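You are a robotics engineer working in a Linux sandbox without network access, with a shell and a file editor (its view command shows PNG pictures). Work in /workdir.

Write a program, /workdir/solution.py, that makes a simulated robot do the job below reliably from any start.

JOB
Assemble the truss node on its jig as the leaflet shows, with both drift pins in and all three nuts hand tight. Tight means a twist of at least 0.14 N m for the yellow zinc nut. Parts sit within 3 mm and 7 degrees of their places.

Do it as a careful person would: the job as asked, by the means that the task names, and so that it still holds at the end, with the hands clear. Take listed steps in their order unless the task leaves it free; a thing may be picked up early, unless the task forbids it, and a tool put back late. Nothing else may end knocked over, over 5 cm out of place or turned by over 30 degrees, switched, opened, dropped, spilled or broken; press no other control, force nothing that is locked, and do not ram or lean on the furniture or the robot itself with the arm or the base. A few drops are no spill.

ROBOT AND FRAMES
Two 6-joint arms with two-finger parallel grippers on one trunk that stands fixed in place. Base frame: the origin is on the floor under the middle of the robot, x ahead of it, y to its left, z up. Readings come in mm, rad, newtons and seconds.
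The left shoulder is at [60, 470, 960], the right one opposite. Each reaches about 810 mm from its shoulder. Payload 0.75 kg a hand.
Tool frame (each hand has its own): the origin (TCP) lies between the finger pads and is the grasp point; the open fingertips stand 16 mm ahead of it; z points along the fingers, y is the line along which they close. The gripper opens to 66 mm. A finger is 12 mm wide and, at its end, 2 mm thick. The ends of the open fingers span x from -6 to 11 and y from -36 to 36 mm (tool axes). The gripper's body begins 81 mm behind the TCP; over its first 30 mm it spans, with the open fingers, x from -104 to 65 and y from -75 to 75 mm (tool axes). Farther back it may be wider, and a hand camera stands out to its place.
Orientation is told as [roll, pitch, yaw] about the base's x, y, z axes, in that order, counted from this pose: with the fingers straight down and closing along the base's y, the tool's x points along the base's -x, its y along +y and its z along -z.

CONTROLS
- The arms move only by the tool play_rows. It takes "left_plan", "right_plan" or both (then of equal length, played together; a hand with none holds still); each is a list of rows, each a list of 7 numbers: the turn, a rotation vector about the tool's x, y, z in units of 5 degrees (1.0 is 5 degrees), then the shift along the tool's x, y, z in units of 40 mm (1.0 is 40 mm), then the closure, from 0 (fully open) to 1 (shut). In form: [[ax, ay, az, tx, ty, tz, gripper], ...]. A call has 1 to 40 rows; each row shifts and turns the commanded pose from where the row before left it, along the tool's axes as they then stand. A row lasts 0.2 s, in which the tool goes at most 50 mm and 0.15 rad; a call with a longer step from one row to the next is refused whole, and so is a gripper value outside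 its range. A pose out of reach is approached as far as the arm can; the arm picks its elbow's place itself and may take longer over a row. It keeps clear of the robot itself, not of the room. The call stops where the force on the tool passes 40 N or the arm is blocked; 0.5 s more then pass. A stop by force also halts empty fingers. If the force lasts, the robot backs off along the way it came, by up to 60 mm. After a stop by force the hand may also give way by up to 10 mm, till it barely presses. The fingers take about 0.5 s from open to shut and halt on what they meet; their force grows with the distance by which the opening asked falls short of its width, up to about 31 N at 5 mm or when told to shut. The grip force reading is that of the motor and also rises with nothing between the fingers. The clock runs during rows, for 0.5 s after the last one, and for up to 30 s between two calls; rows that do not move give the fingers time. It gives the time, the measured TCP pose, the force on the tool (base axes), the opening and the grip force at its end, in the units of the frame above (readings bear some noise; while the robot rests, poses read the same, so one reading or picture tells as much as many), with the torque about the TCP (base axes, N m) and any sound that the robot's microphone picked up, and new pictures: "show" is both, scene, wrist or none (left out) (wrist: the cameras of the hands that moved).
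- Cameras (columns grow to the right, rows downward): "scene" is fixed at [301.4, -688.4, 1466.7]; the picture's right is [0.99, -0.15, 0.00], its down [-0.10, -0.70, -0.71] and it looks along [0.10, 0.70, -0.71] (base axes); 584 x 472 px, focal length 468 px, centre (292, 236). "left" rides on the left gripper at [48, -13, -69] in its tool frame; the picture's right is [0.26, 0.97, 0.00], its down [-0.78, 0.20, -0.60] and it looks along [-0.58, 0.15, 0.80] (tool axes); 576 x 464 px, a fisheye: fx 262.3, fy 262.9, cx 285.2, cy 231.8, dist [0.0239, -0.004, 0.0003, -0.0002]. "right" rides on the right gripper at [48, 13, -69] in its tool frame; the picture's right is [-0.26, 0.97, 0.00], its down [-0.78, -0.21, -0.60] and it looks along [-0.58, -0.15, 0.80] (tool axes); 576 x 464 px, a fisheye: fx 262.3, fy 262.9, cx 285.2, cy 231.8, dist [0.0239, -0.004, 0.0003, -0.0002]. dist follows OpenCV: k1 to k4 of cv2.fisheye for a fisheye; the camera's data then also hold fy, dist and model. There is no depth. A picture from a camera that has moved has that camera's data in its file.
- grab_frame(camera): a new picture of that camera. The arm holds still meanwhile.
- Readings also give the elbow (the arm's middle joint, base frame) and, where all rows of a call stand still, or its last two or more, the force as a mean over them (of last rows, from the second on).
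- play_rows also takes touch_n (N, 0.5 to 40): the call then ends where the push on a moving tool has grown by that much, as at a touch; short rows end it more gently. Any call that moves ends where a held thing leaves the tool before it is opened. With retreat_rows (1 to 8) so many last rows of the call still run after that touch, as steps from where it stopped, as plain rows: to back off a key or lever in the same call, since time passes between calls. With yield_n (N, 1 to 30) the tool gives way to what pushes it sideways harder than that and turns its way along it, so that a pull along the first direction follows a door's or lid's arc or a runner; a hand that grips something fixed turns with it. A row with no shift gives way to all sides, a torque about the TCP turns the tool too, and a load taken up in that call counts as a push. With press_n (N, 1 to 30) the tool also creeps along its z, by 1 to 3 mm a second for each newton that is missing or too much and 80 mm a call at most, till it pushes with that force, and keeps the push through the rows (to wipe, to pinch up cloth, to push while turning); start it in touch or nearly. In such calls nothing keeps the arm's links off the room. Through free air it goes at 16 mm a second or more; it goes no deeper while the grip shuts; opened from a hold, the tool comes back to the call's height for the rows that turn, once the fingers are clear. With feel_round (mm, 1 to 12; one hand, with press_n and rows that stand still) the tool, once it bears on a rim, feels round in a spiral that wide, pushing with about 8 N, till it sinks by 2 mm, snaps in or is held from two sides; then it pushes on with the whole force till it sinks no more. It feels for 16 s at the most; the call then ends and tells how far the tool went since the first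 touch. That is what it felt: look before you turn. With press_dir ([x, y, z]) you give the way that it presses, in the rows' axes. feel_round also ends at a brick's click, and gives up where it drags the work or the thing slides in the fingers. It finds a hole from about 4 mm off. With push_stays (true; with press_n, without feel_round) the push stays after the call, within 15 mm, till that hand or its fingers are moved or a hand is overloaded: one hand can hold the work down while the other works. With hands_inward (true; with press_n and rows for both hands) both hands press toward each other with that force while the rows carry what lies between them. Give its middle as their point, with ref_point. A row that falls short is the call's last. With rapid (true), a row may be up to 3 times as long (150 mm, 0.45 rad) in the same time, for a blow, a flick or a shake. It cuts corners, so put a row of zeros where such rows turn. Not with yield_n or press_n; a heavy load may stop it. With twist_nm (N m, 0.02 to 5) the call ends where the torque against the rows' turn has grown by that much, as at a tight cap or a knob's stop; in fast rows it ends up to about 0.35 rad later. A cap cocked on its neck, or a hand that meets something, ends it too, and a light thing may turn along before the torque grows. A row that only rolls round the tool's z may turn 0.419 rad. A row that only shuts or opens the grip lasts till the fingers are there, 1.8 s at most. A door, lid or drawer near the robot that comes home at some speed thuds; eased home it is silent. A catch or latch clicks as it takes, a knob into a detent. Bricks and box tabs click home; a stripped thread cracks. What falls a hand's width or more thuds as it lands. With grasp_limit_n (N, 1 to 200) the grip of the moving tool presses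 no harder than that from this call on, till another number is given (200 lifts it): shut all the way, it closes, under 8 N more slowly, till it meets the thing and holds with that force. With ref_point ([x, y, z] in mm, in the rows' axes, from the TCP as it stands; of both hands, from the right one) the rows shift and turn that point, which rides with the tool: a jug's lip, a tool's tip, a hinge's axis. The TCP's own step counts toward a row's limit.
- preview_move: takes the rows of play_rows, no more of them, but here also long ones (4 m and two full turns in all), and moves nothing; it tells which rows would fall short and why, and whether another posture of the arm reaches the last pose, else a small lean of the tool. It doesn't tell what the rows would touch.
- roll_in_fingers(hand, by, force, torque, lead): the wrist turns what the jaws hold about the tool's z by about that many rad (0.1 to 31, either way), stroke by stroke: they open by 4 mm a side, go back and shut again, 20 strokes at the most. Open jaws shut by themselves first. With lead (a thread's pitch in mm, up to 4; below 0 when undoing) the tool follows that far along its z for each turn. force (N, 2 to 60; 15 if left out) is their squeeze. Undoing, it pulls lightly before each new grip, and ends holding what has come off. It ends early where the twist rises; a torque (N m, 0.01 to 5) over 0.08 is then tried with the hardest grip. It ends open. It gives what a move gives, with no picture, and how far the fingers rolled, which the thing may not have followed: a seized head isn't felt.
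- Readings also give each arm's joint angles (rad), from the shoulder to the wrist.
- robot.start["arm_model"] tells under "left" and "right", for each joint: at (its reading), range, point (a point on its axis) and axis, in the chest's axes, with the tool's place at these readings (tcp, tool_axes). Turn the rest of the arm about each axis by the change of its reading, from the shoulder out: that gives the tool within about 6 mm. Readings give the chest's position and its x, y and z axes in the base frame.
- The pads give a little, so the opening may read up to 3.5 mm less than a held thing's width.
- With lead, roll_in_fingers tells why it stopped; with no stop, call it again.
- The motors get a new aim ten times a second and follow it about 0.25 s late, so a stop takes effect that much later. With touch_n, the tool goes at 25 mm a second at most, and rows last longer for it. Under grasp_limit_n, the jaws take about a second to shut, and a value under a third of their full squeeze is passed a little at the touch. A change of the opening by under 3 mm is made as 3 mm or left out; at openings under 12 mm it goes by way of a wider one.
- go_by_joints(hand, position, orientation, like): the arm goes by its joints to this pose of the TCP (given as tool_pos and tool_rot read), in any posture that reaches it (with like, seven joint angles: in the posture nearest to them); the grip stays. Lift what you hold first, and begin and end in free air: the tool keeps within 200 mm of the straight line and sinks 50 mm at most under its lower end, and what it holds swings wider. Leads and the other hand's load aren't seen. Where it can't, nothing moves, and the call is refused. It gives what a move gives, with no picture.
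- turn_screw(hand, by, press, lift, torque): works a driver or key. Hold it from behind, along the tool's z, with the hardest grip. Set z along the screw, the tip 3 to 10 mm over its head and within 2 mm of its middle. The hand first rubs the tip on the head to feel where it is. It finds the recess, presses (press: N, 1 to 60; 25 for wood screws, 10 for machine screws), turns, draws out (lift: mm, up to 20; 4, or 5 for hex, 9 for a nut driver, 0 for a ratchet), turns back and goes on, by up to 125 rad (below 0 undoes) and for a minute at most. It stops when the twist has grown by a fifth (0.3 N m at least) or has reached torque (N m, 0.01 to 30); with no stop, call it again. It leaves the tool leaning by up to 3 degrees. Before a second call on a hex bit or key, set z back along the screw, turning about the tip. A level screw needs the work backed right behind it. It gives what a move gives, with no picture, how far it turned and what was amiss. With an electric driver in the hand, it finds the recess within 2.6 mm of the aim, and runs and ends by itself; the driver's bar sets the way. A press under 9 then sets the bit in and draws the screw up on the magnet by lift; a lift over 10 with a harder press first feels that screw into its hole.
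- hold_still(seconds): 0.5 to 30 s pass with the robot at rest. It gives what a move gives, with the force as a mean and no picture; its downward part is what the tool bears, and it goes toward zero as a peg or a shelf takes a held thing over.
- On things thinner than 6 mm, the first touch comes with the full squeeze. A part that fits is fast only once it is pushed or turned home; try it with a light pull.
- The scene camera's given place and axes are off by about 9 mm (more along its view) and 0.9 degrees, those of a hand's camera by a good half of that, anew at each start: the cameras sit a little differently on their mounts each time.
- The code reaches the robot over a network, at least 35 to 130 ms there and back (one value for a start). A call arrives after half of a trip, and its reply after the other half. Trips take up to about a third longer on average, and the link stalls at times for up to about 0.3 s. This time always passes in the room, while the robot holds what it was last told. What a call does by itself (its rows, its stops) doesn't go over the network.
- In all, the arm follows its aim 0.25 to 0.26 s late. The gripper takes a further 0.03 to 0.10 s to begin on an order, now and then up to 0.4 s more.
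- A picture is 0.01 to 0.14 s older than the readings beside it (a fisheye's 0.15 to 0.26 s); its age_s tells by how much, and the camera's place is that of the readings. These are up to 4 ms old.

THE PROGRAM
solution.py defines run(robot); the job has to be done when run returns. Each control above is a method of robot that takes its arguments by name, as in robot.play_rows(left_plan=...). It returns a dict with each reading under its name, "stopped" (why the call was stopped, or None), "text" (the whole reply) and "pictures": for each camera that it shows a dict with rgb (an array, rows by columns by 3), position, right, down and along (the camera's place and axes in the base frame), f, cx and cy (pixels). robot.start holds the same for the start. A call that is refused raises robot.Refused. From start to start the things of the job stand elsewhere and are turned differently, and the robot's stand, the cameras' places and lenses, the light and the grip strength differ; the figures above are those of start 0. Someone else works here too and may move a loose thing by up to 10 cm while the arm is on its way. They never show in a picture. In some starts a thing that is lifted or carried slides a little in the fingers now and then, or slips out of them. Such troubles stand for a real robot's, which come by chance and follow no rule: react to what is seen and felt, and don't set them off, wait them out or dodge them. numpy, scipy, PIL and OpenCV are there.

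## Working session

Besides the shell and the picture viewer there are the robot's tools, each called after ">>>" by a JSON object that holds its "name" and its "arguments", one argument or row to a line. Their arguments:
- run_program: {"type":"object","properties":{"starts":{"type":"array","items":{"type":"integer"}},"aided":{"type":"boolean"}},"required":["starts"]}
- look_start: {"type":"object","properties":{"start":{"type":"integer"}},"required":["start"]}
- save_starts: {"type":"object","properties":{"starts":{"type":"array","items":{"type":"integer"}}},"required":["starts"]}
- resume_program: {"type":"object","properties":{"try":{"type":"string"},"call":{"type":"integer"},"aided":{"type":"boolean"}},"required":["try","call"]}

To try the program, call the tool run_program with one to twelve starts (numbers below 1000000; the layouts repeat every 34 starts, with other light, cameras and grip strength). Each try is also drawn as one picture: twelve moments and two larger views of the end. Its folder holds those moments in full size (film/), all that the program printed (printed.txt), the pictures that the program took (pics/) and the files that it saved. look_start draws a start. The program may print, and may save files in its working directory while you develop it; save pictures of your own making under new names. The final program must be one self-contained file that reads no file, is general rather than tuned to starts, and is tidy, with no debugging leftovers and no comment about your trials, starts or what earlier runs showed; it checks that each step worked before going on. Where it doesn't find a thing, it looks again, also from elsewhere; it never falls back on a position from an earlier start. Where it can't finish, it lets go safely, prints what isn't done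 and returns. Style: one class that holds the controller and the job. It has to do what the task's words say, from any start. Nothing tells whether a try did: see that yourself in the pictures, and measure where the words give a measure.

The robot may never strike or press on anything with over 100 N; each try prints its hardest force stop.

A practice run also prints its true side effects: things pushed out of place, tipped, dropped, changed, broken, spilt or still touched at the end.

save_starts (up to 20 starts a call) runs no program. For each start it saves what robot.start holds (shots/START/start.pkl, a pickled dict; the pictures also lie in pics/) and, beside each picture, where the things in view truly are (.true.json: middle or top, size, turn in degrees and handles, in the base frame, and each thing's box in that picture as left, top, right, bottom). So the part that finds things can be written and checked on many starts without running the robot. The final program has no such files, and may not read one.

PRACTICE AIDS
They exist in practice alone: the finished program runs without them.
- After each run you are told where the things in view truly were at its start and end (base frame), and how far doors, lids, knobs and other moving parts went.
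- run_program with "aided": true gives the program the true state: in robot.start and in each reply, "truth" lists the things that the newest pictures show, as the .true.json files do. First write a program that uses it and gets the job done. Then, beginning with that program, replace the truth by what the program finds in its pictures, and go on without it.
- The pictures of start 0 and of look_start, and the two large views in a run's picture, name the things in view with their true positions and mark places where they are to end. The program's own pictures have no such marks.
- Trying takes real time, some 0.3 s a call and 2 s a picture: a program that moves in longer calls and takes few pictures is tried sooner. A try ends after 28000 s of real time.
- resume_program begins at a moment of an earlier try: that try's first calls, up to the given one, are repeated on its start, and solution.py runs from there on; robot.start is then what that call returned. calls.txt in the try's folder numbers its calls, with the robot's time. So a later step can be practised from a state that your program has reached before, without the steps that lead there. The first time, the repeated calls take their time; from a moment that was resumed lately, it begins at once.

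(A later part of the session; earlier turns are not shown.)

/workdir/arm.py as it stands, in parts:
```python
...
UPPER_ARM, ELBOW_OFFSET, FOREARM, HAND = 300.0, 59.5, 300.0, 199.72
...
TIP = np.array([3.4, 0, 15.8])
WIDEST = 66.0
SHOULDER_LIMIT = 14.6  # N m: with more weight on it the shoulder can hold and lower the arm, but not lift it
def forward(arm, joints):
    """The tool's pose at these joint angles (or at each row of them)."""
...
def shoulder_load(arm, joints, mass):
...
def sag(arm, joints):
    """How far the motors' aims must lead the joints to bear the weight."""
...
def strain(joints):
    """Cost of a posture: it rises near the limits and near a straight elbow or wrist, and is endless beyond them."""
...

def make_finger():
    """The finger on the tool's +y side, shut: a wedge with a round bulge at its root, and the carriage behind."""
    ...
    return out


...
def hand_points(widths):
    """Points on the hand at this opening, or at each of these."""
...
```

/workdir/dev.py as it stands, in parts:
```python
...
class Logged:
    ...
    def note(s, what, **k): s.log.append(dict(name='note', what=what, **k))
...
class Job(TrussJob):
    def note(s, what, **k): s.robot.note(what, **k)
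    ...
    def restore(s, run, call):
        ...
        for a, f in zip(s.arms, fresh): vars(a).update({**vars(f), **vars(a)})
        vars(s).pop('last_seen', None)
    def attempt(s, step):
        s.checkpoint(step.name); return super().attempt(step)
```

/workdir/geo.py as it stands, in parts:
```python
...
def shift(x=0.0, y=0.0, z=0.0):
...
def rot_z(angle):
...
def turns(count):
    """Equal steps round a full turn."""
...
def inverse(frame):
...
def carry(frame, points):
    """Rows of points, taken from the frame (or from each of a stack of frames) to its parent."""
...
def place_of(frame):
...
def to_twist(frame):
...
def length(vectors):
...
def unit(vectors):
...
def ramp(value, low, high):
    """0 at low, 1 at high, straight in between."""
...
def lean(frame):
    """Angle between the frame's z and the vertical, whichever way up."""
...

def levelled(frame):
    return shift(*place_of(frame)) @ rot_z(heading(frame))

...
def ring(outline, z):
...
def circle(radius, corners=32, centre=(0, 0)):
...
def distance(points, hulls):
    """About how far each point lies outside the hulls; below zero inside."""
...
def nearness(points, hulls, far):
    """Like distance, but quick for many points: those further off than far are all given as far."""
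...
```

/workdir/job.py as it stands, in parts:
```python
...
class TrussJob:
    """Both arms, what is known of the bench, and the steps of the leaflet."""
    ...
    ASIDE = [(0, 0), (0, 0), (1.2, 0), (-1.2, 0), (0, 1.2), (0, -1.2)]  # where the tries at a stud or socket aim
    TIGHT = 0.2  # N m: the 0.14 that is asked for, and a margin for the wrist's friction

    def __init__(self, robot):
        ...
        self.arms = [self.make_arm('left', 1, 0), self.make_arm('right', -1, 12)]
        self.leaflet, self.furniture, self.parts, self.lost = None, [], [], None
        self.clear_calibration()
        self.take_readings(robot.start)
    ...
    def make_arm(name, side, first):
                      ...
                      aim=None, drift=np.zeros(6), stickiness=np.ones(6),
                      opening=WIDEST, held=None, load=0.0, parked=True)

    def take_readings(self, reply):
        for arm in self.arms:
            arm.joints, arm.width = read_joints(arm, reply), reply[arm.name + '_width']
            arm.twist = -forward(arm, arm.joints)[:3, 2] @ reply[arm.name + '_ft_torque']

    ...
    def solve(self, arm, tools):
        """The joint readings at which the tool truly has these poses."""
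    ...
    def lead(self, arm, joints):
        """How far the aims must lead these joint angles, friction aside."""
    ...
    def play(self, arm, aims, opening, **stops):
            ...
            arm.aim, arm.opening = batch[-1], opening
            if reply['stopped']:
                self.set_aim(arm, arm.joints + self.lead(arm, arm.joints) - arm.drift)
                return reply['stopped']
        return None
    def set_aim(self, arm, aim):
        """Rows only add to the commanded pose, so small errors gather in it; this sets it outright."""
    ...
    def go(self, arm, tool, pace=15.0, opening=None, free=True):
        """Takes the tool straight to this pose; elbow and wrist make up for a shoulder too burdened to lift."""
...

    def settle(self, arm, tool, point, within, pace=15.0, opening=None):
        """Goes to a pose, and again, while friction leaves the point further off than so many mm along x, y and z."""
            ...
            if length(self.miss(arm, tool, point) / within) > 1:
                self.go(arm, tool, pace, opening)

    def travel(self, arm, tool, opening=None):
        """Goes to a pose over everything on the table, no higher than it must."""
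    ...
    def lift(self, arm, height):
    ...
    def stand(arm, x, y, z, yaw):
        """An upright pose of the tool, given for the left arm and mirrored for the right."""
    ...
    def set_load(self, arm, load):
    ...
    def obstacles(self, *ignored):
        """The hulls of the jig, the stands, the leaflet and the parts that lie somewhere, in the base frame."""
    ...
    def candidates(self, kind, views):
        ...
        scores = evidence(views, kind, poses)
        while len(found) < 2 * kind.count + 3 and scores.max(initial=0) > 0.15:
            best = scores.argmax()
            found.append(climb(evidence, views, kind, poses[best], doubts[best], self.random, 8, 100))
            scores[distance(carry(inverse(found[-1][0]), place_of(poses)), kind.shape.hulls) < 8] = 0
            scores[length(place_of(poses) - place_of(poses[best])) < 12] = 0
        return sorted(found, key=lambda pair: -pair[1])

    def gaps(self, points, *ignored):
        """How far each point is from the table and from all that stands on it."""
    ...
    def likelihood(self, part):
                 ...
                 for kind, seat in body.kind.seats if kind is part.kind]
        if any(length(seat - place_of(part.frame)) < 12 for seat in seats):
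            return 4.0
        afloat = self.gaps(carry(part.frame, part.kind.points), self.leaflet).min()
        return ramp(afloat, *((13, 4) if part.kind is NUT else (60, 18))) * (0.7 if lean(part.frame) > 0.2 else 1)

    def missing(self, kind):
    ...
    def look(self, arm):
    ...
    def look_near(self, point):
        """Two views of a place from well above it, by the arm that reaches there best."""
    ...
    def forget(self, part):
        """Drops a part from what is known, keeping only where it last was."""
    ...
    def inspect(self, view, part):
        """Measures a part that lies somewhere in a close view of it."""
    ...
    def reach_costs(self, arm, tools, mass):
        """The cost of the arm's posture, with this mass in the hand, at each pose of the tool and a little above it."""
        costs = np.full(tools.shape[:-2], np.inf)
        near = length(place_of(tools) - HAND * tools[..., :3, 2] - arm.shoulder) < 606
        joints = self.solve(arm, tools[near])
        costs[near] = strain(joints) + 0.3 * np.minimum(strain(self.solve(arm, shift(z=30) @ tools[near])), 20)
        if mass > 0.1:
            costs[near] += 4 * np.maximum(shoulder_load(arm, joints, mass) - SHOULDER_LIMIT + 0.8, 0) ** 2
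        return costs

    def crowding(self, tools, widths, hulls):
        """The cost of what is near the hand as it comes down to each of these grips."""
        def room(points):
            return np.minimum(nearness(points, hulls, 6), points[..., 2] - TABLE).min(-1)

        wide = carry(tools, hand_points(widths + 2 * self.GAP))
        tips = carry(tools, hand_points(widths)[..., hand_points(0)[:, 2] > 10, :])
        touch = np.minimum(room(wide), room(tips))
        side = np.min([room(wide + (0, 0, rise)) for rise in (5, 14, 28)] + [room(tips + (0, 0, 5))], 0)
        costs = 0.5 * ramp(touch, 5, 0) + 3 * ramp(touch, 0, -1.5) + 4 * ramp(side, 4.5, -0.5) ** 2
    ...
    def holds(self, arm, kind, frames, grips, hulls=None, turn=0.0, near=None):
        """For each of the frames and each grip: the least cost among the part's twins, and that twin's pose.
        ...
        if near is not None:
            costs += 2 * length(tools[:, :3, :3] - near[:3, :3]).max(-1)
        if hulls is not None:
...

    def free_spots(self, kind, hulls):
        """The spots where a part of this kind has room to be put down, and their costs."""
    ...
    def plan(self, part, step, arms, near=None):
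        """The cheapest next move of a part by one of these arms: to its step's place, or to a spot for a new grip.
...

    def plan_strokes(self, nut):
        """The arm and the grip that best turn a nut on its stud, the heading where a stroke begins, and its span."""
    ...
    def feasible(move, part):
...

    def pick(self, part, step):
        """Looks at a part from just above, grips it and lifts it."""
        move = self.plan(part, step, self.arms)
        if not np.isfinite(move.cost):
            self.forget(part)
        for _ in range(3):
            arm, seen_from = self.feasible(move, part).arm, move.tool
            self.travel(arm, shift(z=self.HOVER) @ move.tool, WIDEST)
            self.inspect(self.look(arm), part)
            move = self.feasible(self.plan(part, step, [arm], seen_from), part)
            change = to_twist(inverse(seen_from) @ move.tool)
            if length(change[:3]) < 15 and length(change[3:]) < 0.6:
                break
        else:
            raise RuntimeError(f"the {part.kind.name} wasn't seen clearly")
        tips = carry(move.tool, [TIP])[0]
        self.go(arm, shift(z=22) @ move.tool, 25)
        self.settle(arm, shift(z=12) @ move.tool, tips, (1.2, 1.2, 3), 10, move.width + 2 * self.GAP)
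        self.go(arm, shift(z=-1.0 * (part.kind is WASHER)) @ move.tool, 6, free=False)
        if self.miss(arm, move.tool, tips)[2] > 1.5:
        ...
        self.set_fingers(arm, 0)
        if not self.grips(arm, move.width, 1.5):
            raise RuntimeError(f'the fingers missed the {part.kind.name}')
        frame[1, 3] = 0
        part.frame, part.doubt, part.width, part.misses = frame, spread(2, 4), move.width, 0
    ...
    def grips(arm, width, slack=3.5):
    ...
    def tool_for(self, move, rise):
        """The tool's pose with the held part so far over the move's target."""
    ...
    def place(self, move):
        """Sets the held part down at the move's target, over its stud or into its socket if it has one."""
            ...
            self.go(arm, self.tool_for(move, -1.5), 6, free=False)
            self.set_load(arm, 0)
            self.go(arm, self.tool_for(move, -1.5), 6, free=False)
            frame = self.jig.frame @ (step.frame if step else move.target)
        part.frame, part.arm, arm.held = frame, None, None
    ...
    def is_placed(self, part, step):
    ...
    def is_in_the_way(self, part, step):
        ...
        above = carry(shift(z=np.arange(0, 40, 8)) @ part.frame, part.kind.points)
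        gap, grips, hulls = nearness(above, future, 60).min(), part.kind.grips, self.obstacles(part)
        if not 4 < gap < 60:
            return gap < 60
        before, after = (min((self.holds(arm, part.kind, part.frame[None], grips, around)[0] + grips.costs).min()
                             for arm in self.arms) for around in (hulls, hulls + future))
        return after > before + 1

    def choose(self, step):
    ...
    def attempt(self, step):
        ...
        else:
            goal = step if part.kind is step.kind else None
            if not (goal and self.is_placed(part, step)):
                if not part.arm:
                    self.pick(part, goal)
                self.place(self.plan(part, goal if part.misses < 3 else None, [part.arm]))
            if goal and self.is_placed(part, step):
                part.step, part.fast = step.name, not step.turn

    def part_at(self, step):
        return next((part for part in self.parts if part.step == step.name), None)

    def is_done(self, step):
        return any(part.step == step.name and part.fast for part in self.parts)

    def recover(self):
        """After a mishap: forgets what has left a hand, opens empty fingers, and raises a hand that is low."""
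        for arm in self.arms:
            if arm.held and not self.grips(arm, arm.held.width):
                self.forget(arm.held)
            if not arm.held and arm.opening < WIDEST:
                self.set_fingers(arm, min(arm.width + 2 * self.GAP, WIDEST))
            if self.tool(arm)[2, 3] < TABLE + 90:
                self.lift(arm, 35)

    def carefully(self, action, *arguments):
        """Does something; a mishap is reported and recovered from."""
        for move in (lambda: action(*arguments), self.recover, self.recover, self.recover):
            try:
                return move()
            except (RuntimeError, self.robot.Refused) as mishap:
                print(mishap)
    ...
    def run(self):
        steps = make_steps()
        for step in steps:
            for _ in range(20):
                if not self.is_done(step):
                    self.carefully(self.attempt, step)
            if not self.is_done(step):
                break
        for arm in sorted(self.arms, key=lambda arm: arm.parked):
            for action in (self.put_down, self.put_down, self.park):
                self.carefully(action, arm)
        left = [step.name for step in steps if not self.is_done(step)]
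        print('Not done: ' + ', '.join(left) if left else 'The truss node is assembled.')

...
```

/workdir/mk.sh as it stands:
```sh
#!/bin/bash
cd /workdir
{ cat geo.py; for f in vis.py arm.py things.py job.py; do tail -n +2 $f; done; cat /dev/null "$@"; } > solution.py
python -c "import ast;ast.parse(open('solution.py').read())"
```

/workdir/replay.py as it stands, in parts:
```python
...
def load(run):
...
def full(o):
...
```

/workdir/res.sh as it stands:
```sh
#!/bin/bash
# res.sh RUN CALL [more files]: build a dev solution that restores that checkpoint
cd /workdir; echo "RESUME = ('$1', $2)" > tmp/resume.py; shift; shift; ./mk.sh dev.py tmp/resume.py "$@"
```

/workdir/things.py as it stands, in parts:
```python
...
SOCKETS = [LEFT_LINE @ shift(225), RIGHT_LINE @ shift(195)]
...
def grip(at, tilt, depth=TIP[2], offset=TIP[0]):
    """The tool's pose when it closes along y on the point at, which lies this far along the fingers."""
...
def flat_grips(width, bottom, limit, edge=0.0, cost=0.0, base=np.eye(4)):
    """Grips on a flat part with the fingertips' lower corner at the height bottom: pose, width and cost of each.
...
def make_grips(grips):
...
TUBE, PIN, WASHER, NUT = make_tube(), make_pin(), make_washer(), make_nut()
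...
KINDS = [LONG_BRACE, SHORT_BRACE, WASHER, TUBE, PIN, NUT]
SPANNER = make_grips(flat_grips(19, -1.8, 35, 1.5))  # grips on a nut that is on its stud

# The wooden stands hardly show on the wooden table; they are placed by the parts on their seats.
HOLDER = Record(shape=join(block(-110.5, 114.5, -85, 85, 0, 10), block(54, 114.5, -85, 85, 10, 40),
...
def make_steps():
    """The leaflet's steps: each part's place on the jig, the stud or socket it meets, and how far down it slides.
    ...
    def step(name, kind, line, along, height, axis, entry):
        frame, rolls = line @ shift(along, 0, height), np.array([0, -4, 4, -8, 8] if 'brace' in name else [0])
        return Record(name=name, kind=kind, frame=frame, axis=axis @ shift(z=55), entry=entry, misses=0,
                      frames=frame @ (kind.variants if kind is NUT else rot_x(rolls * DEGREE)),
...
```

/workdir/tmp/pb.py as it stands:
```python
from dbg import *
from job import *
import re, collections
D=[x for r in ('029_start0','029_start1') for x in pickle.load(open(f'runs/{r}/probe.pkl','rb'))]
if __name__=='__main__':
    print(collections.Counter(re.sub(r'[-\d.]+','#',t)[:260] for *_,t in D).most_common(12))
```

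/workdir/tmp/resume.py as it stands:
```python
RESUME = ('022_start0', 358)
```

View /workdir/tmp/o.png

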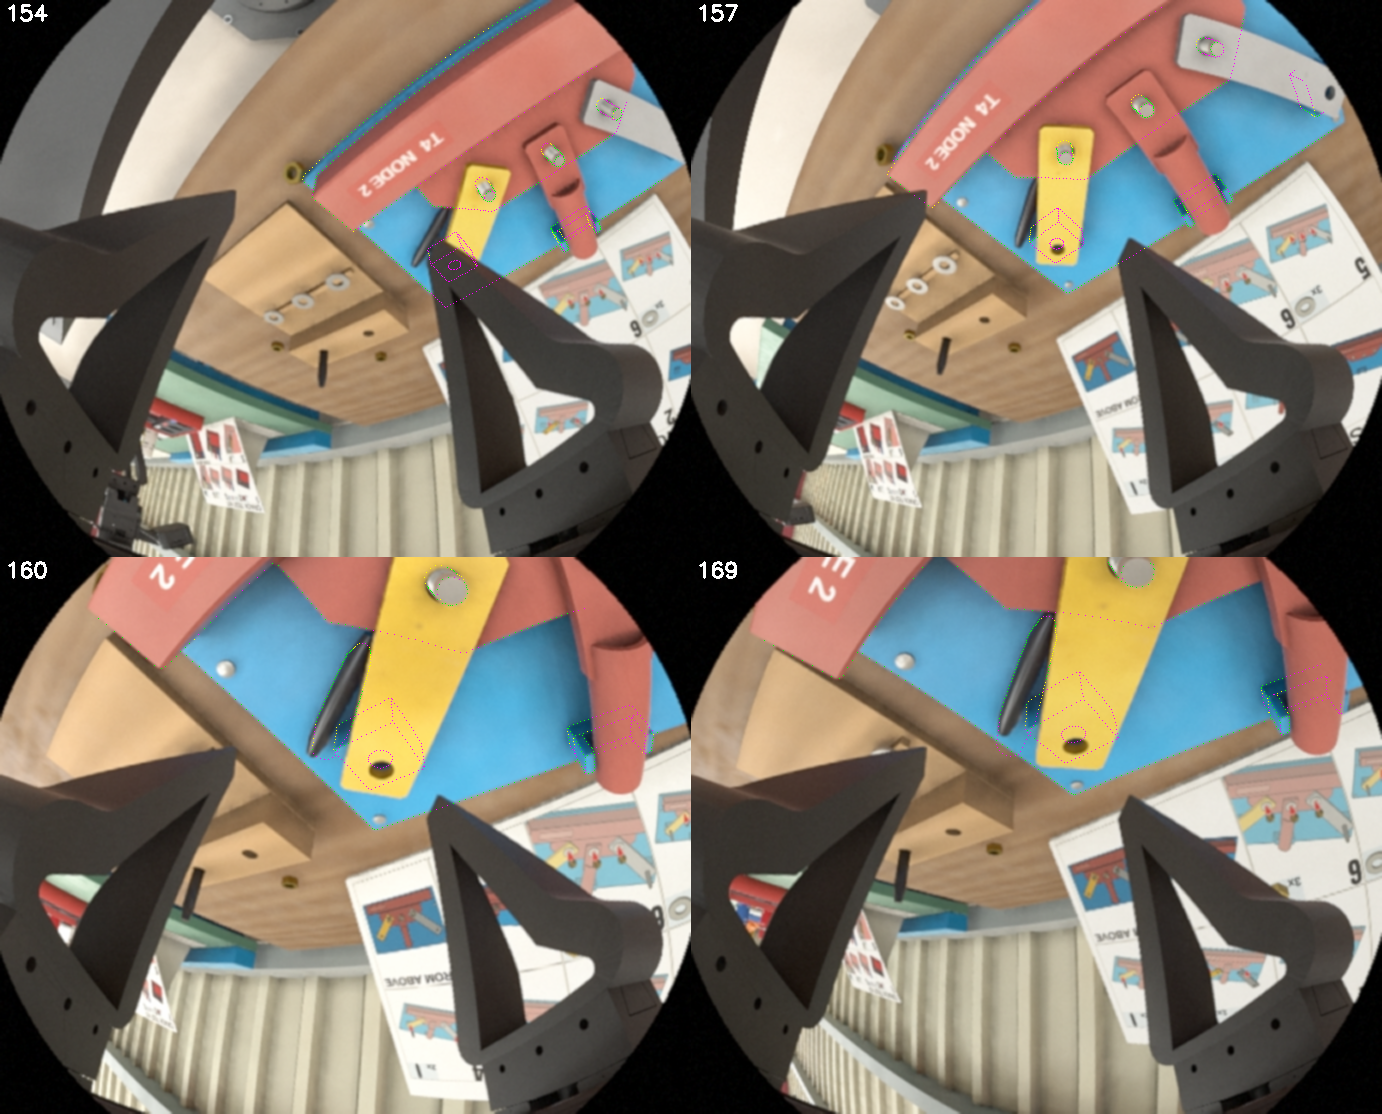

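```bash
cd /workdir && python show.py 028_start62 470 530 | cut -c1-200 | grep -v "   jig" | grep -v "go lift" | head -60
```

```text
   go let_go miss [ 0.18  0.36 -0.68] turn [-0.    0.01 -0.09] z 849.3
   inspect nut v472 share 0.34 n 27 change [-0.15 -0.03 -0.34] at [423.05 -52.19 791.67] onjig [67.02 67.15 51.66] yaw -63.7 lean 0.1
== right nut call 472 index 472
   plan nut held False right cost 2.23 -> right nut [ 67.18 -67.18  52.  ] toolz [ 0.78 -0.17 -0.6 ] took 0.1
   inspect nut v475 share 0.66 n 59 change [ 1.8  -0.2  -0.04] at [ 307.59 -205.11  750.15] onjig [-47.93 -86.11  10.13] yaw -99.6 lean 86.7
   plan nut held False right cost 6.91 -> right nut [ 67.18 -67.18  52.  ] toolz [ 0.76 -0.2  -0.62] took 0.3
   inspect nut v478 share 0.47 n 41 change [-0.36  0.14  0.01] at [ 307.25 -204.98  750.13] onjig [-48.29 -85.97  10.14] yaw -100.6 lean 87.6
   plan nut held False right cost 5.57 -> right nut [ 67.18 -67.18  52.  ] toolz [ 0.76 -0.22 -0.61] took 0.4
   go pick miss [ 0.29 -1.61  0.72] turn [0.15 0.24 0.  ] z 783.2
   go settle miss [ 0.92 -1.27 10.44] turn [0.29 0.01 0.1 ] z 773.2
   go settle miss [ 0.61  0.8  11.09] turn [-0.05 -0.17 -0.15] z 773.2
   go settle miss [ 1.15  2.37 11.42] turn [-0.36 -0.21 -0.29] z 773.2
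   go settle miss [ 0.38  2.79 10.59] turn [-0.38 -0.15 -0.34] z 773.2
   go pick miss [ 0.59  4.95 22.17] turn [-0.76  0.04 -0.92] z 761.2
   go pick miss [ 0.4   6.47 25.21] turn [-1.03 -0.22 -0.58] z 759.7
   mishap {}
== right nut call 488 index 488
   plan nut held False right cost 5.49 -> right nut [ 67.18 -67.18  52.  ] toolz [ 0.76 -0.22 -0.61] took 0.4
   inspect nut v491 share 0.47 n 42 change [ 0.4   0.08 -0.14] at [ 307.68 -204.91  749.98] onjig [-47.88 -85.89  10.  ] yaw -103.3 lean 88.2
   plan nut held False right cost 5.69 -> right nut [ 67.18 -67.18  52.  ] toolz [ 0.76 -0.24 -0.6 ] took 0.4
   go pick miss [-0.03 -0.03  1.69] turn [-0.2   0.07 -0.36] z 782.9
   go settle miss [-0.35 -0.07 11.35] turn [-0.09  0.17 -0.38] z 772.9
   go settle miss [ 0.55  1.63 11.97] turn [-0.39 -0.1  -0.43] z 772.9
   go settle miss [ 0.43  3.02 11.77] turn [-0.55  0.12 -0.56] z 772.9
   go settle miss [ 0.66  4.97 12.04] turn [-1.03 -0.   -0.41] z 772.9
   go pick miss [ 0.41  5.67 23.39] turn [-1.16  0.23 -0.84] z 760.9
   go pick miss [ 0.31  8.2  25.88] turn [-1.68  0.23 -0.9 ] z 759.4
   mishap {}
== right nut call 501 index 501
   plan nut held False right cost 5.63 -> right nut [ 67.18 -67.18  52.  ] toolz [ 0.76 -0.24 -0.6 ] took 0.3
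   inspect nut v504 share 0.52 n 41 change [ 0.31 -0.07 -0.34] at [ 308.   -204.98  749.64] onjig [-47.57 -85.96   9.66] yaw 69.2 lean 88.1
   plan nut held False right cost 5.75 -> right nut [ 67.18 -67.18  52.  ] toolz [ 0.76 -0.24 -0.6 ] took 0.4
   go pick miss [-0.67  0.86  1.41] turn [-0.15  0.05 -0.42] z 782.6
   go settle miss [-0.04  1.94 11.68] turn [-0.42  0.03 -0.04] z 772.6
   go settle miss [-0.01  1.85 11.57] turn [-0.38  0.02 -0.16] z 772.6
   go settle miss [ 0.77  2.84 11.16] turn [-0.44 -0.01 -0.21] z 772.6
   go settle miss [ 0.88  3.83 10.83] turn [-0.69  0.11 -0.09] z 772.6
   go pick miss [ 1.4   6.18 22.71] turn [-1.28  0.2  -0.15] z 760.6
   go pick miss [ 1.4   7.23 24.48] turn [-1.35  0.31  0.04] z 759.1
   mishap {}
== right nut call 514 index 514
   plan nut held False right cost 5.70 -> right nut [ 67.18 -67.18  52.  ] toolz [ 0.76 -0.24 -0.6 ] took 0.4
   inspect nut v517 share 0.48 n 43 change [-0.6   0.41  0.37] at [ 307.42 -204.58  750.  ] onjig [-48.17 -85.55  10.03] yaw 68.8 lean 87.9
   plan nut held False right cost 5.56 -> right nut [ 67.18 -67.18  52.  ] toolz [ 0.75 -0.26 -0.6 ] took 0.4
   go pick miss [-0.53 -0.64 -0.31] turn [-0.24  0.13 -0.17] z 783.0
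   go settle miss [0.04 0.13 9.58] turn [-0.25  0.12 -0.37] z 773.0
   go settle miss [-0.03  0.07  9.5 ] turn [-0.07  0.17 -0.36] z 773.0
   go settle miss [0.71 2.26 9.5 ] turn [-0.64  0.12 -0.27] z 773.0
   go settle miss [0.72 2.17 9.38] turn [-0.61  0.11 -0.32] z 773.0
   go pick miss [ 0.26  1.81 21.13] turn [-0.39  0.23 -0.44] z 761.0
   go pick miss [ 1.63  4.47 23.57] turn [-1.1   0.19  0.05] z 759.5
   mishap {}
== right nut call 527 index 527
   plan nut held False right cost 5.49 -> right nut [ 67.18 -67.18  52.  ] toolz [ 0.75 -0.26 -0.6 ] took 0.4
   inspect nut v530 share 0.48 n 42 change [ 0.35  0.33 -0.2 ] at [ 307.78 -204.25  749.79] onjig [-47.82 -85.22   9.83] yaw 78.1 lean 87.6
   plan nut held False right cost 6.93 -> right nut [ 67.18 -67.18  52.  ] toolz [ 0.67 -0.1  -0.73] took 0.3
```

```bash
cd /workdir && cat > tmp/pb4.py <<'E'
import sys; sys.path.append('tmp')
from pb import *
from scipy.optimize import differential_evolution
A={n:TrussJob.make_arm(n,s,0) for n,s in(('left',1),('right',-1))}
R=np.load('tmp/R.npy'); bad=R[:,9]>0
T=np.array([forward(A[n],q) for n,q0,q,t in D])
# only poses that would be used: the hand over the table
ok=(carry(T,hand_points(30))[...,2].min(1)>735)&(T[:,0,3]>250)
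T,bad,R=T[ok],bad[ok],R[ok]; print(len(T),bad.sum())
def gap(p,X,Z): 
    a,b=p[...,0]-X,p[...,2]-Z
    return (np.hypot(np.maximum(a,0),np.maximum(b,0))+np.minimum(np.maximum(a,b),0))
def cost(v,ret=False):
    X,Z=v[:2]; c=v[2:].reshape(-1,3)
    g=(gap(carry(T,np.c_[c[:,0],0*c[:,0],c[:,1]]),X,Z)-c[:,2]).min(1)
    if ret: return g
    return (np.where(bad,6,1)*np.log1p(np.exp(np.clip(np.where(bad,g,-g)/3,-30,6)))).sum()
for k in (2,3):
  r=differential_evolution(cost,[(60,200),(740,900)]+[(-130,100),(-260,0),(20,130)]*k,maxiter=300,popsize=10,seed=2,tol=1e-5)
  print(r.x[:2],r.x[2:].reshape(-1,3).round().tolist(),r.fun); g=cost(r.x,1); print((g[~bad]<0).sum(), np.sort(g[bad])[-8:], np.sort(g[~bad])[:8])
  for i in np.argsort(-(g+100)*bad)[:3]: print(R[i].round(2),g[i])
E
python tmp/pb4.py
```

```text
606 42
[160.17 814.64] [[-3.0, -106.0, 101.0], [-92.0, -110.0, 46.0]] 34.336766564328784
10 [-6.5  -6.24 -5.53 -5.2  -4.4  -3.69 -3.39 -2.78] [-25.62  -7.26  -7.19  -3.98  -3.52  -3.46  -2.34  -1.57]
[ 233.11   50.98  945.86  148.61 -203.33 1080.72  265.48    6.55  753.85    4.      1.25    0.97    1.07   -0.24    1.28    2.55] -2.781841024716641
[ 202.82  -68.4   974.42  130.37 -272.14 1182.36  253.76 -104.44  784.69    6.      1.23    0.56    1.78   -0.38    0.93    0.36] -3.394129234436406
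[ 160.82 -150.55  952.41  113.72 -299.79 1208.36  295.74 -199.7   813.6     4.      1.27    0.43    2.17   -1.07    0.96   -2.7 ] -3.693875080969832
[160.16 814.64] [[1.0, -77.0, 29.0], [-92.0, -110.0, 46.0], [-3.0, -105.0, 101.0]] 34.33676641791318
10 [-6.5  -6.24 -5.53 -5.2  -4.4  -3.69 -3.39 -2.78] [-25.61  -7.26  -7.19  -3.98  -3.52  -3.46  -2.34  -1.57]
[ 233.11   50.98  945.86  148.61 -203.33 1080.72  265.48    6.55  753.85    4.      1.25    0.97    1.07   -0.24    1.28    2.55] -2.7820747118156675
[ 202.82  -68.4   974.42  130.37 -272.14 1182.36  253.76 -104.44  784.69    6.      1.23    0.56    1.78   -0.38    0.93    0.36] -3.394058264685512
[ 160.82 -150.55  952.41  113.72 -299.79 1208.36  295.74 -199.7   813.6     4.      1.27    0.43    2.17   -1.07    0.96   -2.7 ] -3.6930803543251187
```

```bash
cd /workdir && cp job.py old/job_v5.py && python - <<'E'
import re
def sub(f,a,b,n=1):
    s=open(f).read(); assert s.count(a)>=1,(f,a); assert n!=1 or s.count(a)==1,(f,a,s.count(a)); open(f,'w').write(s.replace(a,b))
sub('arm.py','''def make_finger():''','''def stand_room(tools):
    """How far the hand, taken as two balls, is from the front edge of the robot's own stand."""
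    centres = carry(tools, [(0, 0, -106), (-92, 0, -110)])
    return (length(np.maximum(centres[..., ::2] - (160, 815), 0)) - (101, 46)).min(-1)


def make_finger():''')
sub('job.py','''                      opening=WIDEST, held=None, load=0.0, parked=True)''','''                      opening=WIDEST, held=None, load=0.0, parked=True, mishaps=[])''')
sub('job.py','''            if reply['stopped']:
                self.set_aim(arm, arm.joints + self.lead(arm, arm.joints) - arm.drift)
                return reply['stopped']''','''            if reply['stopped'] or 'out of reach' in reply['text']:
                self.set_aim(arm, arm.joints + sag(arm, arm.joints))
                return reply['stopped'] or 'short of its aim\'''')
sub('job.py','''        """The cost of the arm's posture, with this mass in the hand, at each pose of the tool and a little above it."""
        costs = np.full(tools.shape[:-2], np.inf)
        near = length(place_of(tools) - HAND * tools[..., :3, 2] - arm.shoulder) < 606
        joints = self.solve(arm, tools[near])
        costs[near] = strain(joints) + 0.3 * np.minimum(strain(self.solve(arm, shift(z=30) @ tools[near])), 20)
        if mass > 0.1:
            costs[near] += 4 * np.maximum(shoulder_load(arm, joints, mass) - SHOULDER_LIMIT + 0.8, 0) ** 2
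        return costs
''','''        """The cost of the arm's posture, with this mass in the hand, at each pose of the tool and a little above it.

        Poses like those at which this step has gone wrong cost more, so that the next try is a different one.
        """
        out = np.full(tools.shape[:-2], np.inf)
        near = length(place_of(tools) - HAND * tools[..., :3, 2] - arm.shoulder) < 606
        tools = tools[near]
        joints = self.solve(arm, tools)
        room = stand_room(forward(arm, joints))
        costs = strain(joints) + 0.3 * np.minimum(strain(self.solve(arm, shift(z=30) @ tools)), 20)
        costs += np.where(room > 3, 3 * ramp(room, 25, 3) ** 2, np.inf)
        if mass > 0.1:
            costs += 4 * np.maximum(shoulder_load(arm, joints, mass) - SHOULDER_LIMIT + 0.8, 0) ** 2
        for tool in arm.mishaps:
            costs += (length(tools[:, :2, 3] - tool[:2, 3]) < 25) * ramp(unlikeness(tools, tool), 0.6, 0)
        out[near] = costs
        return out
''')
sub('job.py','costs += 2 * length(tools[:, :3, :3] - near[:3, :3]).max(-1)','costs += 2 * unlikeness(tools, near)')
sub('geo.py','''def levelled(frame):''','''def unlikeness(frames, other):
    """About the angle by which each frame is turned from the other."""
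    return length(frames[..., :3, :3] - other[:3, :3]).max(-1)


def levelled(frame):''')
# grip costs, dragging
sub('job.py','''    def free_spots(self, kind, hulls):''','''    def grip_costs(self, kind, frames, hulls):
        """The cost of the best grip by either arm on a part at each of these poses."""
        return np.min([self.holds(arm, kind, frames, kind.grips, hulls)[0] + kind.grips.costs for arm in self.arms], (0, 2))

    def free_spots(self, kind, hulls):''')
sub('job.py','''    def plan_strokes(self, nut):''','''    def plan_drag(self, part):
        """The best way to drag a part, with the shut fingertips on its top, to where it is easier to grip."""
        hulls, points, pulls = self.obstacles(part), carry(part.frame, part.kind.points), ring(circle(26, 16), 0)
        swept = points + (0, 0, 2) + pulls[:, None] * np.array([0.3, 0.65, 1])[:, None, None, None]
        ends = shift(*pulls.T) @ part.frame
        able = (nearness(swept, hulls, 2).min((0, 2)) > 0) & (place_of(inverse(self.jig.frame) @ ends)[:, 0] > -95)
        after = np.where(able, self.grip_costs(part.kind, ends, hulls), np.inf)
        tools = shift(*place_of(part.frame)[:2], points[:, 2].max()) @ rot_z(turns(24))[:, None] @ PRESSER.frames
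        tools, options = np.concatenate([tools[None], shift(*pulls.T)[:, None, None] @ tools]), []
        for arm in self.arms:
            costs = self.reach_costs(arm, tools, 0)
            within = np.isfinite(costs)
            costs[within] += self.crowding(tools[within], -2 * self.GAP, hulls)
            total = np.maximum(costs[0], costs[1:]) + PRESSER.costs + after[:, None, None]
            pull, *best = np.unravel_index(total.argmin(), total.shape)
            options.append(Record(arm=arm, cost=total.min(), tool=tools[(0, *best)], pull=shift(*pulls[pull])))
        return min(options, key=lambda option: option.cost)

    def plan_strokes(self, nut):''')
sub('things.py','''SPANNER = make_grips(flat_grips(19, -1.8, 35, 1.5))  # grips on a nut that is on its stud
''','''SPANNER = make_grips(flat_grips(19, -1.8, 35, 1.5))  # grips on a nut that is on its stud
PRESSER = make_grips(flat_grips(0, 0, 60, 5))  # the shut fingertips on a part's top
''')
sub('job.py','''        """Looks at a part from just above, grips it and lifts it."""
        move = self.plan(part, step, self.arms)
        if not np.isfinite(move.cost):
            self.forget(part)
        for _ in range(3):
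            arm, seen_from = self.feasible(move, part).arm, move.tool
            self.travel(arm, shift(z=self.HOVER) @ move.tool, WIDEST)
            self.inspect(self.look(arm), part)
            move = self.feasible(self.plan(part, step, [arm], seen_from), part)
            change = to_twist(inverse(seen_from) @ move.tool)
            if length(change[:3]) < 15 and length(change[3:]) < 0.6:
                break
        else:
            raise RuntimeError(f"the {part.kind.name} wasn't seen clearly")
        tips = carry(move.tool, [TIP])[0]
        self.go(arm, shift(z=22) @ move.tool, 25)
        self.settle(arm, shift(z=12) @ move.tool, tips, (1.2, 1.2, 3), 10, move.width + 2 * self.GAP)
''','''        """Looks at a part from just above, grips it and lifts it."""
        move = self.plan(part, step, self.arms)
        if not np.isfinite(move.cost):
            self.forget(part)
        for _ in range(3):
            arm, seen_from = self.feasible(move, part).arm, move.tool
            self.hover(move, part)
            move = self.feasible(self.plan(part, step, [arm], seen_from), part)
            change = to_twist(inverse(seen_from) @ move.tool)
            if length(change[:3]) < 15 and length(change[3:]) < 0.6:
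                break
        else:
            raise RuntimeError(f"the {part.kind.name} wasn't seen clearly")
        tips = self.close_in(arm, move.tool, move.width + 2 * self.GAP)
''')
sub('job.py','''    def pick(self, part, step):''','''    def hover(self, move, part):
        self.travel(move.arm, shift(z=self.HOVER) @ move.tool, WIDEST)
        self.inspect(self.look(move.arm), part)

    def close_in(self, arm, tool, opening):
        """Brings the hand down to just above this pose, and gives the place of the fingertips at it."""
        tips = carry(tool, [TIP])[0]
        self.go(arm, shift(z=24) @ tool, 10, opening)
        self.settle(arm, shift(z=12) @ tool, tips, (1.2, 1.2, 3), 10)
        return tips

    def free_up(self, part):
        """Drags a part out of a tight place if that makes it much easier to grip; it has then to be found again."""
        cost = self.grip_costs(part.kind, part.frame[None], self.obstacles(part))[0]
        drag = self.plan_drag(part) if cost > 6 else Record(cost=np.inf)
        if drag.cost + 2 >= cost:
            return False
        seen = place_of(part.frame)
        self.hover(drag, part)
        tool = shift(*place_of(part.frame) - seen) @ drag.tool
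        self.close_in(drag.arm, tool, 0)
        self.go(drag.arm, shift(z=-4) @ tool, 5, free=False)
        self.go(drag.arm, shift(z=-4) @ drag.pull @ tool, 5, free=False)
        self.lift(drag.arm, self.HOVER)
        part.frame = drag.pull @ part.frame
        self.forget(part)
        return True

    def pick(self, part, step):''')
sub('job.py','''        if not self.grips(arm, move.width, 1.5):
            raise''','''        if not self.grips(arm, move.width, 1.5):
            self.forget(part)
            raise''')
sub('job.py','''    def settle(self, arm, tool, point, within, pace=15.0, opening=None):''','''    def settle(self, arm, tool, point, within, pace):''')
sub('job.py','''                self.go(arm, tool, pace, opening)

    def travel''','''                self.go(arm, tool, pace)

    def travel''')
sub('job.py','''            self.set_load(arm, 0)
            self.go(arm, self.tool_for(move, -1.5), 6, free=False)
            frame =''','''            if not step and length(place_of(self.tool(arm)) - place_of(self.tool_for(move, 0))) > 12:
                raise RuntimeError(f"the {part.kind.name} couldn't be put down")
            self.set_load(arm, 0)
            self.go(arm, self.tool_for(move, -1.5), 6, free=False)
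            frame =''')
sub('job.py','''        gap, grips, hulls = nearness(above, future, 60).min(), part.kind.grips, self.obstacles(part)
        if not 4 < gap < 60:
            return gap < 60
        before, after = (min((self.holds(arm, part.kind, part.frame[None], grips, around)[0] + grips.costs).min()
                             for arm in self.arms) for around in (hulls, hulls + future))
        return after > before + 1
''','''        gap, hulls = nearness(above, future, 60).min(), self.obstacles(part)
        if not 4 < gap < 60:
            return gap < 60
        before, after = (self.grip_costs(part.kind, part.frame[None], around)[0] for around in (hulls, hulls + future))
        return after > before + 1 or np.isinf(after)
''')
sub('job.py','''        else:
            goal = step if part.kind is step.kind else None
            if not (goal and self.is_placed(part, step)):
                if not part.arm:
                    self.pick(part, goal)
                self.place(self.plan(part, goal if part.misses < 3 else None, [part.arm]))
            if goal and self.is_placed(part, step):
                part.step, part.fast = step.name, not step.turn
''','''        else:
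            goal = step if part.kind is step.kind else None
            if not (goal and self.is_placed(part, step)):
                self.move(part, goal)
            if goal and self.is_placed(part, step):
                part.step, part.fast = step.name, not step.turn

    def move(self, part, step):
        """Takes a part toward its step's place, or aside; after three misses it is put down for a new grip."""
        if not part.arm:
            if self.free_up(part):
                return
            self.pick(part, step)
        self.place(self.plan(part, step if part.misses < 3 else None, [part.arm]))
        if part.misses >= 3 and part.kind is PIN:
            self.review_braces()

    def review_braces(self):
        """A brace that has been turned away from its socket has to be laid again."""
        for step in self.steps:
            brace = self.part_at(step)
            if brace and 'brace' in step.name:
                for view in self.look_near(place_of(brace.frame))[-1:]:
                    self.inspect(view, brace)
                if not self.is_placed(brace, step):
                    brace.step = None
''')
sub('job.py','''        for arm in self.arms:
            if arm.held and not self.grips(arm, arm.held.width):''','''        for arm in self.arms:
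            arm.mishaps += [] if arm.parked else [self.tool(arm)]
            if arm.held and not self.grips(arm, arm.held.width):''')
sub('job.py','except (RuntimeError, self.robot.Refused) as mishap','except (RuntimeError, ValueError, self.robot.Refused) as mishap')
sub('job.py','''        steps = make_steps()
        for step in steps:
            for _ in range(20):
                if not self.is_done(step):
                    self.carefully(self.attempt, step)
            if not self.is_done(step):
                break
''','''        while self.undone() and self.undone()[0].tries < self.TRIES:
            step = self.undone()[0]
            if not step.tries:
                self.arms[0].mishaps, self.arms[1].mishaps = [], []
            step.tries += 1
            self.carefully(self.attempt, step)
''')
sub('job.py','''        left = [step.name for step in steps if not self.is_done(step)]
''','''        left = [step.name for step in self.undone()]
''')
sub('job.py','''    def is_done(self, step):
        return any(part.step == step.name and part.fast for part in self.parts)
''','''    def undone(self):
        return [step for step in self.steps if not any(part.step == step.name and part.fast for part in self.parts)]
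''')
sub('job.py','''        self.leaflet, self.furniture, self.parts, self.lost = None, [], [], None
''','''        self.steps, self.leaflet, self.furniture, self.parts, self.lost = make_steps(), None, [], [], None
''')
sub('job.py','''    TIGHT = 0.2''','''    TRIES = 25  # moves and searches for one step
    TIGHT = 0.2''')
sub('things.py','entry=entry, misses=0,','entry=entry, misses=0, tries=0,')
# upright and lying poses are both kept
sub('job.py','''        while len(found) < 2 * kind.count + 3 and''','''        while len(found) < 3 * kind.count + 2 and''')
sub('job.py','''            scores[distance(carry(inverse(found[-1][0]), place_of(poses)), kind.shape.hulls) < 8] = 0
            scores[length(place_of(poses) - place_of(poses[best])) < 12] = 0
''','''            near = distance(carry(inverse(found[-1][0]), place_of(poses)), kind.shape.hulls) < 8
            near |= length(place_of(poses) - place_of(poses[best])) < 12
            scores[near & (np.abs(lean(poses) - lean(poses[best])) < 1)] = 0
''')
sub('job.py','''        if any(length(seat - place_of(part.frame)) < 12 for seat in seats):
            return 4.0
        afloat = self.gaps(carry(part.frame, part.kind.points), self.leaflet).min()
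        return ramp(afloat, *((13, 4) if part.kind is NUT else (60, 18))) * (0.7 if lean(part.frame) > 0.2 else 1)
''','''        if part.kind is PIN:
            seats += list(place_of(self.jig.frame @ SOCKETS @ shift(z=55)))
        if any(length(seat - place_of(part.frame)) < 12 for seat in seats):
            return 4.0
        afloat = self.gaps(carry(part.frame, part.kind.points), self.leaflet).min()
        usual = lean(part.frame) > 0.5 if part.kind is PIN and len(seats) > 2 else lean(part.frame) < 0.2
        return ramp(afloat, *((13, 4) if part.kind is NUT else (60, 18))) * (1 if usual else 0.4 if part.kind is PIN else 0.7)
''')
E
cat >> dev.py <<'E'
    def plan_drag(s, part):
        t = time.process_time(); m = super().plan_drag(part)
        s.note('drag', kind=part.kind.name, arm=m.arm.name, cost=round(m.cost, 2), pull=place_of(m.pull).round(), toolz=m.tool[:3, 2].round(2), took=round(time.process_time() - t, 1)); return m
    def free_up(s, part):
        r = super().free_up(part)
        if r: print('dragged', part.kind.name)
        return r
E
cat > tmp/d1.py <<'E'
import sys; sys.path.append('tmp')
from p2 import *
def rest(run,call):
    j=restore(run,call)
    for a in j.arms: a.mishaps=[]
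    return j
if __name__=='__main__':
  for run,call in (('028_start63',34),('028_start65',None),('028_start62',488)):
    if call is None: call=[e['call'] for e in load(run) if e.get('what')=='checkpoint'][2]
    j=rest(run,call)
    for p in j.parts:
        if p.kind is NUT and not p.step:
            t=time.time(); c=j.grip_costs(NUT,p.frame[None],j.obstacles(p))[0]; d=j.plan_drag(p)
            print(run,call,place_of(inverse(j.jig.frame)@p.frame),'grip %.1f'%c,'drag %.1f'%d.cost,d.arm.name,place_of(d.pull),d.tool[:3,2],'%.1fs'%(time.time()-t))
E
python tmp/d1.py
```

```text
028_start63 34 [ 297.54 -159.67    4.71] grip 5.0 drag 3.1 right [-26.   0.   0.] [ 0.55  0.15 -0.82] 0.4s
028_start63 34 [  86.48 -158.45   17.04] grip 0.3 drag 0.3 right [-18.38 -18.38   0.  ] [ 0.  0. -1.] 3.9s
028_start63 34 [223.55 -14.31  16.99] grip inf drag 4.2 left [18.38 18.38  0.  ] [ 0.41 -0.41 -0.82] 0.5s
028_start65 64 [ 145.23 -463.68    6.33] grip 0.2 drag 0.2 right [-26.   0.   0.] [ 0.  0. -1.] 2.6s
028_start65 64 [ -30.93 -254.82    5.9 ] grip 0.2 drag 0.2 right [-18.38  18.38   0.  ] [ 0.  0. -1.] 3.1s
028_start65 64 [114.76  12.29  15.71] grip inf drag 1.6 left [18.38 18.38  0.  ] [ 0.25 -0.07 -0.97] 1.4s
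028_start62 488 [-48.29 -85.97  10.14] grip inf drag inf left [26.  0.  0.] [ 0.87  0.   -0.5 ] 3.6s
```

```bash
cd /workdir && cat > tmp/sub.py <<'E'
def sub(f,a,b,n=1):
    s=open(f).read(); assert s.count(a)>=1,(f,a); assert n!=1 or s.count(a)==1,(f,a,s.count(a)); open(f,'w').write(s.replace(a,b))
E
python - <<'E'
exec(open('tmp/sub.py').read())
sub('job.py','''        """The best way to drag a part, with the shut fingertips on its top, to where it is easier to grip."""
''','''        """The best way to drag a part, with the shut fingertips on its top, to where it is easier to grip.

        A nut that stands on its edge falls flat when it is dragged along its hole.
        """
''')
sub('job.py','''        ends = shift(*pulls.T) @ part.frame
        able = (nearness(swept, hulls, 2).min((0, 2)) > 0) & (place_of(inverse(self.jig.frame) @ ends)[:, 0] > -95)
''','''        able, ends = nearness(swept, hulls, 2).min((0, 2)) > 0, shift(*pulls.T) @ part.frame
        if part.kind is NUT and lean(part.frame) > 1:
            able &= np.abs(unit(pulls) @ part.frame[:3, 2]) > 0.75
            ends = shift(*place_of(ends)[:, :2].T, points[:, 2].min() + NUT.half[2])
        able &= place_of(inverse(self.jig.frame) @ ends)[:, 0] > -95
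''')
sub('dev.py',"vars(s).pop('last_seen', None)","""vars(s).pop('last_seen', None)
        for st in s.steps: st.tries = min(st.tries, 1)""")
E
python tmp/d1.py | tail -1; ./res.sh 028_start62 472
```

```text
028_start62 488 [-48.29 -85.97  10.14] grip inf drag 0.3 right [-24.02   9.95   0.  ] [ 0.  0. -1.] 5.2s
```

>>> {"name": "resume_program", "arguments": {
  "try": "028_start62",
  "call": 472
}}

```text
start 62: the program ran to its end; ended at 1382 s after 129 calls; force stops 0; side effects: none; picture: runs/030_start62/film.png
truly, at the start (base frame, mm): long flat brace middle [407.0, 247.0, 765.0], turned -90.0 degrees; short flat brace middle [492.0, 247.0, 765.0], turned -90.0 degrees; tube strut middle [513.0, 98.0, 757.0], turned 84.0 degrees; drift pin middle [618.0, -430.0, 792.0], turned -110.0 degrees; drift pin middle [591.0, -505.0, 792.0], turned -110.0 degrees; large washer middle [544.0, -385.0, 759.0], turned -110.0 degrees; large washer middle [524.0, -439.0, 759.0], turned -110.0 degrees; large washer middle [505.0, -494.0, 759.0], turned -110.0 degrees; yellow zinc nut middle [658.0, -172.0, 745.0], turned 51.0 degrees; yellow zinc nut middle [645.0, -287.0, 745.0], turned 14.0 degrees; yellow zinc nut middle [313.0, -206.0, 749.0], turned 74.0 degrees; fixings holder middle [527.0, -440.0, 760.0], turned -110.0 degrees; brace rest middle [492.0, 247.0, 750.0], turned -90.0 degrees
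truly, at the end (base frame, mm): long flat brace middle [474.0, -6.0, 780.0], turned -135.0 degrees; short flat brace middle [462.0, -222.0, 780.0], turned 135.0 degrees; tube strut middle [495.0, -120.0, 780.0], turned -91.0 degrees; drift pin middle [520.0, 40.0, 795.0], turned -30.0 degrees; drift pin middle [497.0, -258.0, 795.0], turned -79.0 degrees; large washer middle [435.0, -119.0, 785.0], turned -115.0 degrees; large washer middle [428.0, -52.0, 785.0], turned -118.0 degrees; large washer middle [428.0, -186.0, 785.0], turned -128.0 degrees; yellow zinc nut middle [427.0, -53.0, 792.0], turned 87.0 degrees; yellow zinc nut middle [435.0, -120.0, 792.0], turned 12.0 degrees; yellow zinc nut middle [427.0, -187.0, 792.0], turned -123.0 degrees; fixings holder middle [527.0, -440.0, 760.0], turned -110.0 degrees; brace rest middle [492.0, 247.0, 750.0], turned -90.0 degrees
the nut isn't where it was
the nut isn't where it was
no way was found to handle the nut
dragged nut
twist 0.45
The truss node is assembled.
```

```bash
cd /workdir && python show.py 030_start62 0 75 | cut -c1-190 | grep -v "   jig" | grep -v "go lift" | grep -v "   parts"| head -60
```

```text
== right nut call 472 index 0
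   plan nut held False right cost 5.94 -> right nut [ 67.18 -67.18  52.  ] toolz [ 0.28 -0.06 -0.96] took 0.5
   inspect nut v3 share 0.36 n 32 change [ 2.86 -0.54 -0.38] at [ 308.65 -205.45  749.82] onjig [-46.87 -86.45   9.79] yaw -100.2 lean 74.7
   mishap {}
== right nut call 476 index 4
   drag {'kind': 'nut', 'arm': 'right', 'cost': np.float64(0.46), 'pull': array([-26.,   0.,   0.]), 'toolz': array([ 0.,  0., -1.]), 'took': 5.6}
   inspect nut v13 share 0.36 n 32 change [ 0.9  -1.28 -1.2 ] at [ 311.42 -207.23  748.75] onjig [-44.08 -88.22   8.73] yaw -90.8 lean 66.1
   mishap {}
== right nut call 486 index 14
   plan nut held False right cost 4.24 -> right nut [ 67.18 -67.18  52.  ] toolz [ 0.36 -0.36 -0.86] took 0.5
   inspect nut v23 share 0.70 n 62 change [ 2.92 -0.27 -1.34] at [ 307.84 -205.01  750.51] onjig [-47.62 -86.02  10.48] yaw -106.6 lean 90.0
   plan nut held False right cost inf -> right nut [ 67.18 -67.18  52.  ] toolz [ 0.62 -0.79  0.01] took 0.5
   mishap {}
== right nut call 496 index 24
   drag {'kind': 'nut', 'arm': 'right', 'cost': np.float64(0.29), 'pull': array([-26.,   0.,   0.]), 'toolz': array([-0.,  0., -1.]), 'took': 5.6}
   inspect nut v27 share 0.61 n 54 change [ 1.23 -0.53 -0.24] at [ 309.07 -205.53  750.27] onjig [-46.39 -86.55  10.24] yaw -106.2 lean 90.0
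   go close_in miss [ 0.42 -0.62  0.04] turn [ 0.1  -0.15 -0.22] z 799.6
   go settle miss [ 0.53 -0.03  0.01] turn [ 0.01 -0.21 -0.12] z 787.6
   go free_up miss [0.6  1.05 3.3 ] turn [0.1  0.42 0.04] z 771.6
   go free_up miss [1.   1.09 0.4 ] turn [0.24 0.26 0.4 ] z 771.6
== right nut call 504 index 32
   plan nut held False right cost 0.66 -> right nut [ 67.18 -67.18  52.  ] toolz [ 0.07 -0.05 -1.  ] took 0.3
   inspect nut v41 share 0.82 n 65 change [ 1.11 -0.37  0.29] at [ 298.09 -203.5   746.99] onjig [-57.34 -84.56   6.95] yaw 141.0 lean 0.0
   plan nut held False right cost 0.84 -> right nut [ 67.18 -67.18  52.  ] toolz [ 0.07 -0.05 -1.  ] took 0.2
   go close_in miss [-0.58  0.11  0.27] turn [0.04 0.18 0.06] z 783.9
   go settle miss [-0.31 -0.88 -1.08] turn [-0.18 -0.16 -0.03] z 771.9
   go pick miss [-0.59 -1.23 -0.61] turn [-0.39 -0.06  0.17] z 759.9
   held nut v47 share 0.26 n 18 change [-0.55  0.55  1.25] [2.12 0.22 1.14] w 18.2
   plan nut held True right cost 0.18 -> right nut [ 67.18 -67.18  52.  ] toolz [-0. -0.  1.] took 0.0
   held nut v50 share 0.23 n 16 change [ 0.27 -0.1   0.5 ] [-0.2  -1.71 -0.11] w 18.2
   go place miss [ 0.65 -0.49 -0.52] turn [ 0.23 -0.1   0.36] z 823.5
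   held nut v52 share 0.19 n 12 change [-0.17 -0.08  0.18] [ 0.1  -0.07 -0.06] w 18.2
   go settle miss [ 0.21  0.54 -0.08] turn [-0.11 -0.01 -0.26] z 820.7
   go catch_thread miss [0.21 0.16 3.23] turn [-0.15  0.15 -0.21] z 813.2
   go catch_thread miss [-0.75 -0.07 -5.72] turn [ 0.3   0.1  -0.09] z 823.4
   enter {'ok': True, 'misses': 0}
   go place miss [0.13 0.07 0.18] turn [ 0.03 -0.07 -0.  ] z 817.7
   go let_go miss [1.87 0.42 1.23] turn [-0.08 -0.36 -0.2 ] z 866.3
   inspect nut v61 share 0.73 n 58 change [-0.    0.09  0.02] at [ 422.66 -186.44  802.07] onjig [ 67.17 -67.08  62.02] yaw -4.3 lean 0.3
== right nut call 533 index 61
   strokes {'arm': 'right', 'cost': np.float64(0.84), 'tilt': 0, 'span': 240}
   go settle miss [0.62 0.89 0.91] turn [0.17 0.08 0.24] z 816.1
   go settle miss [-0.12 -0.71 -0.74] turn [-0.15  0.07  0.19] z 815.1
```

```bash
cd /workdir && python views.py 030_start62 3 13 47 52 -s=3 -crop=130 -c=4
```

```text
(no output)
```

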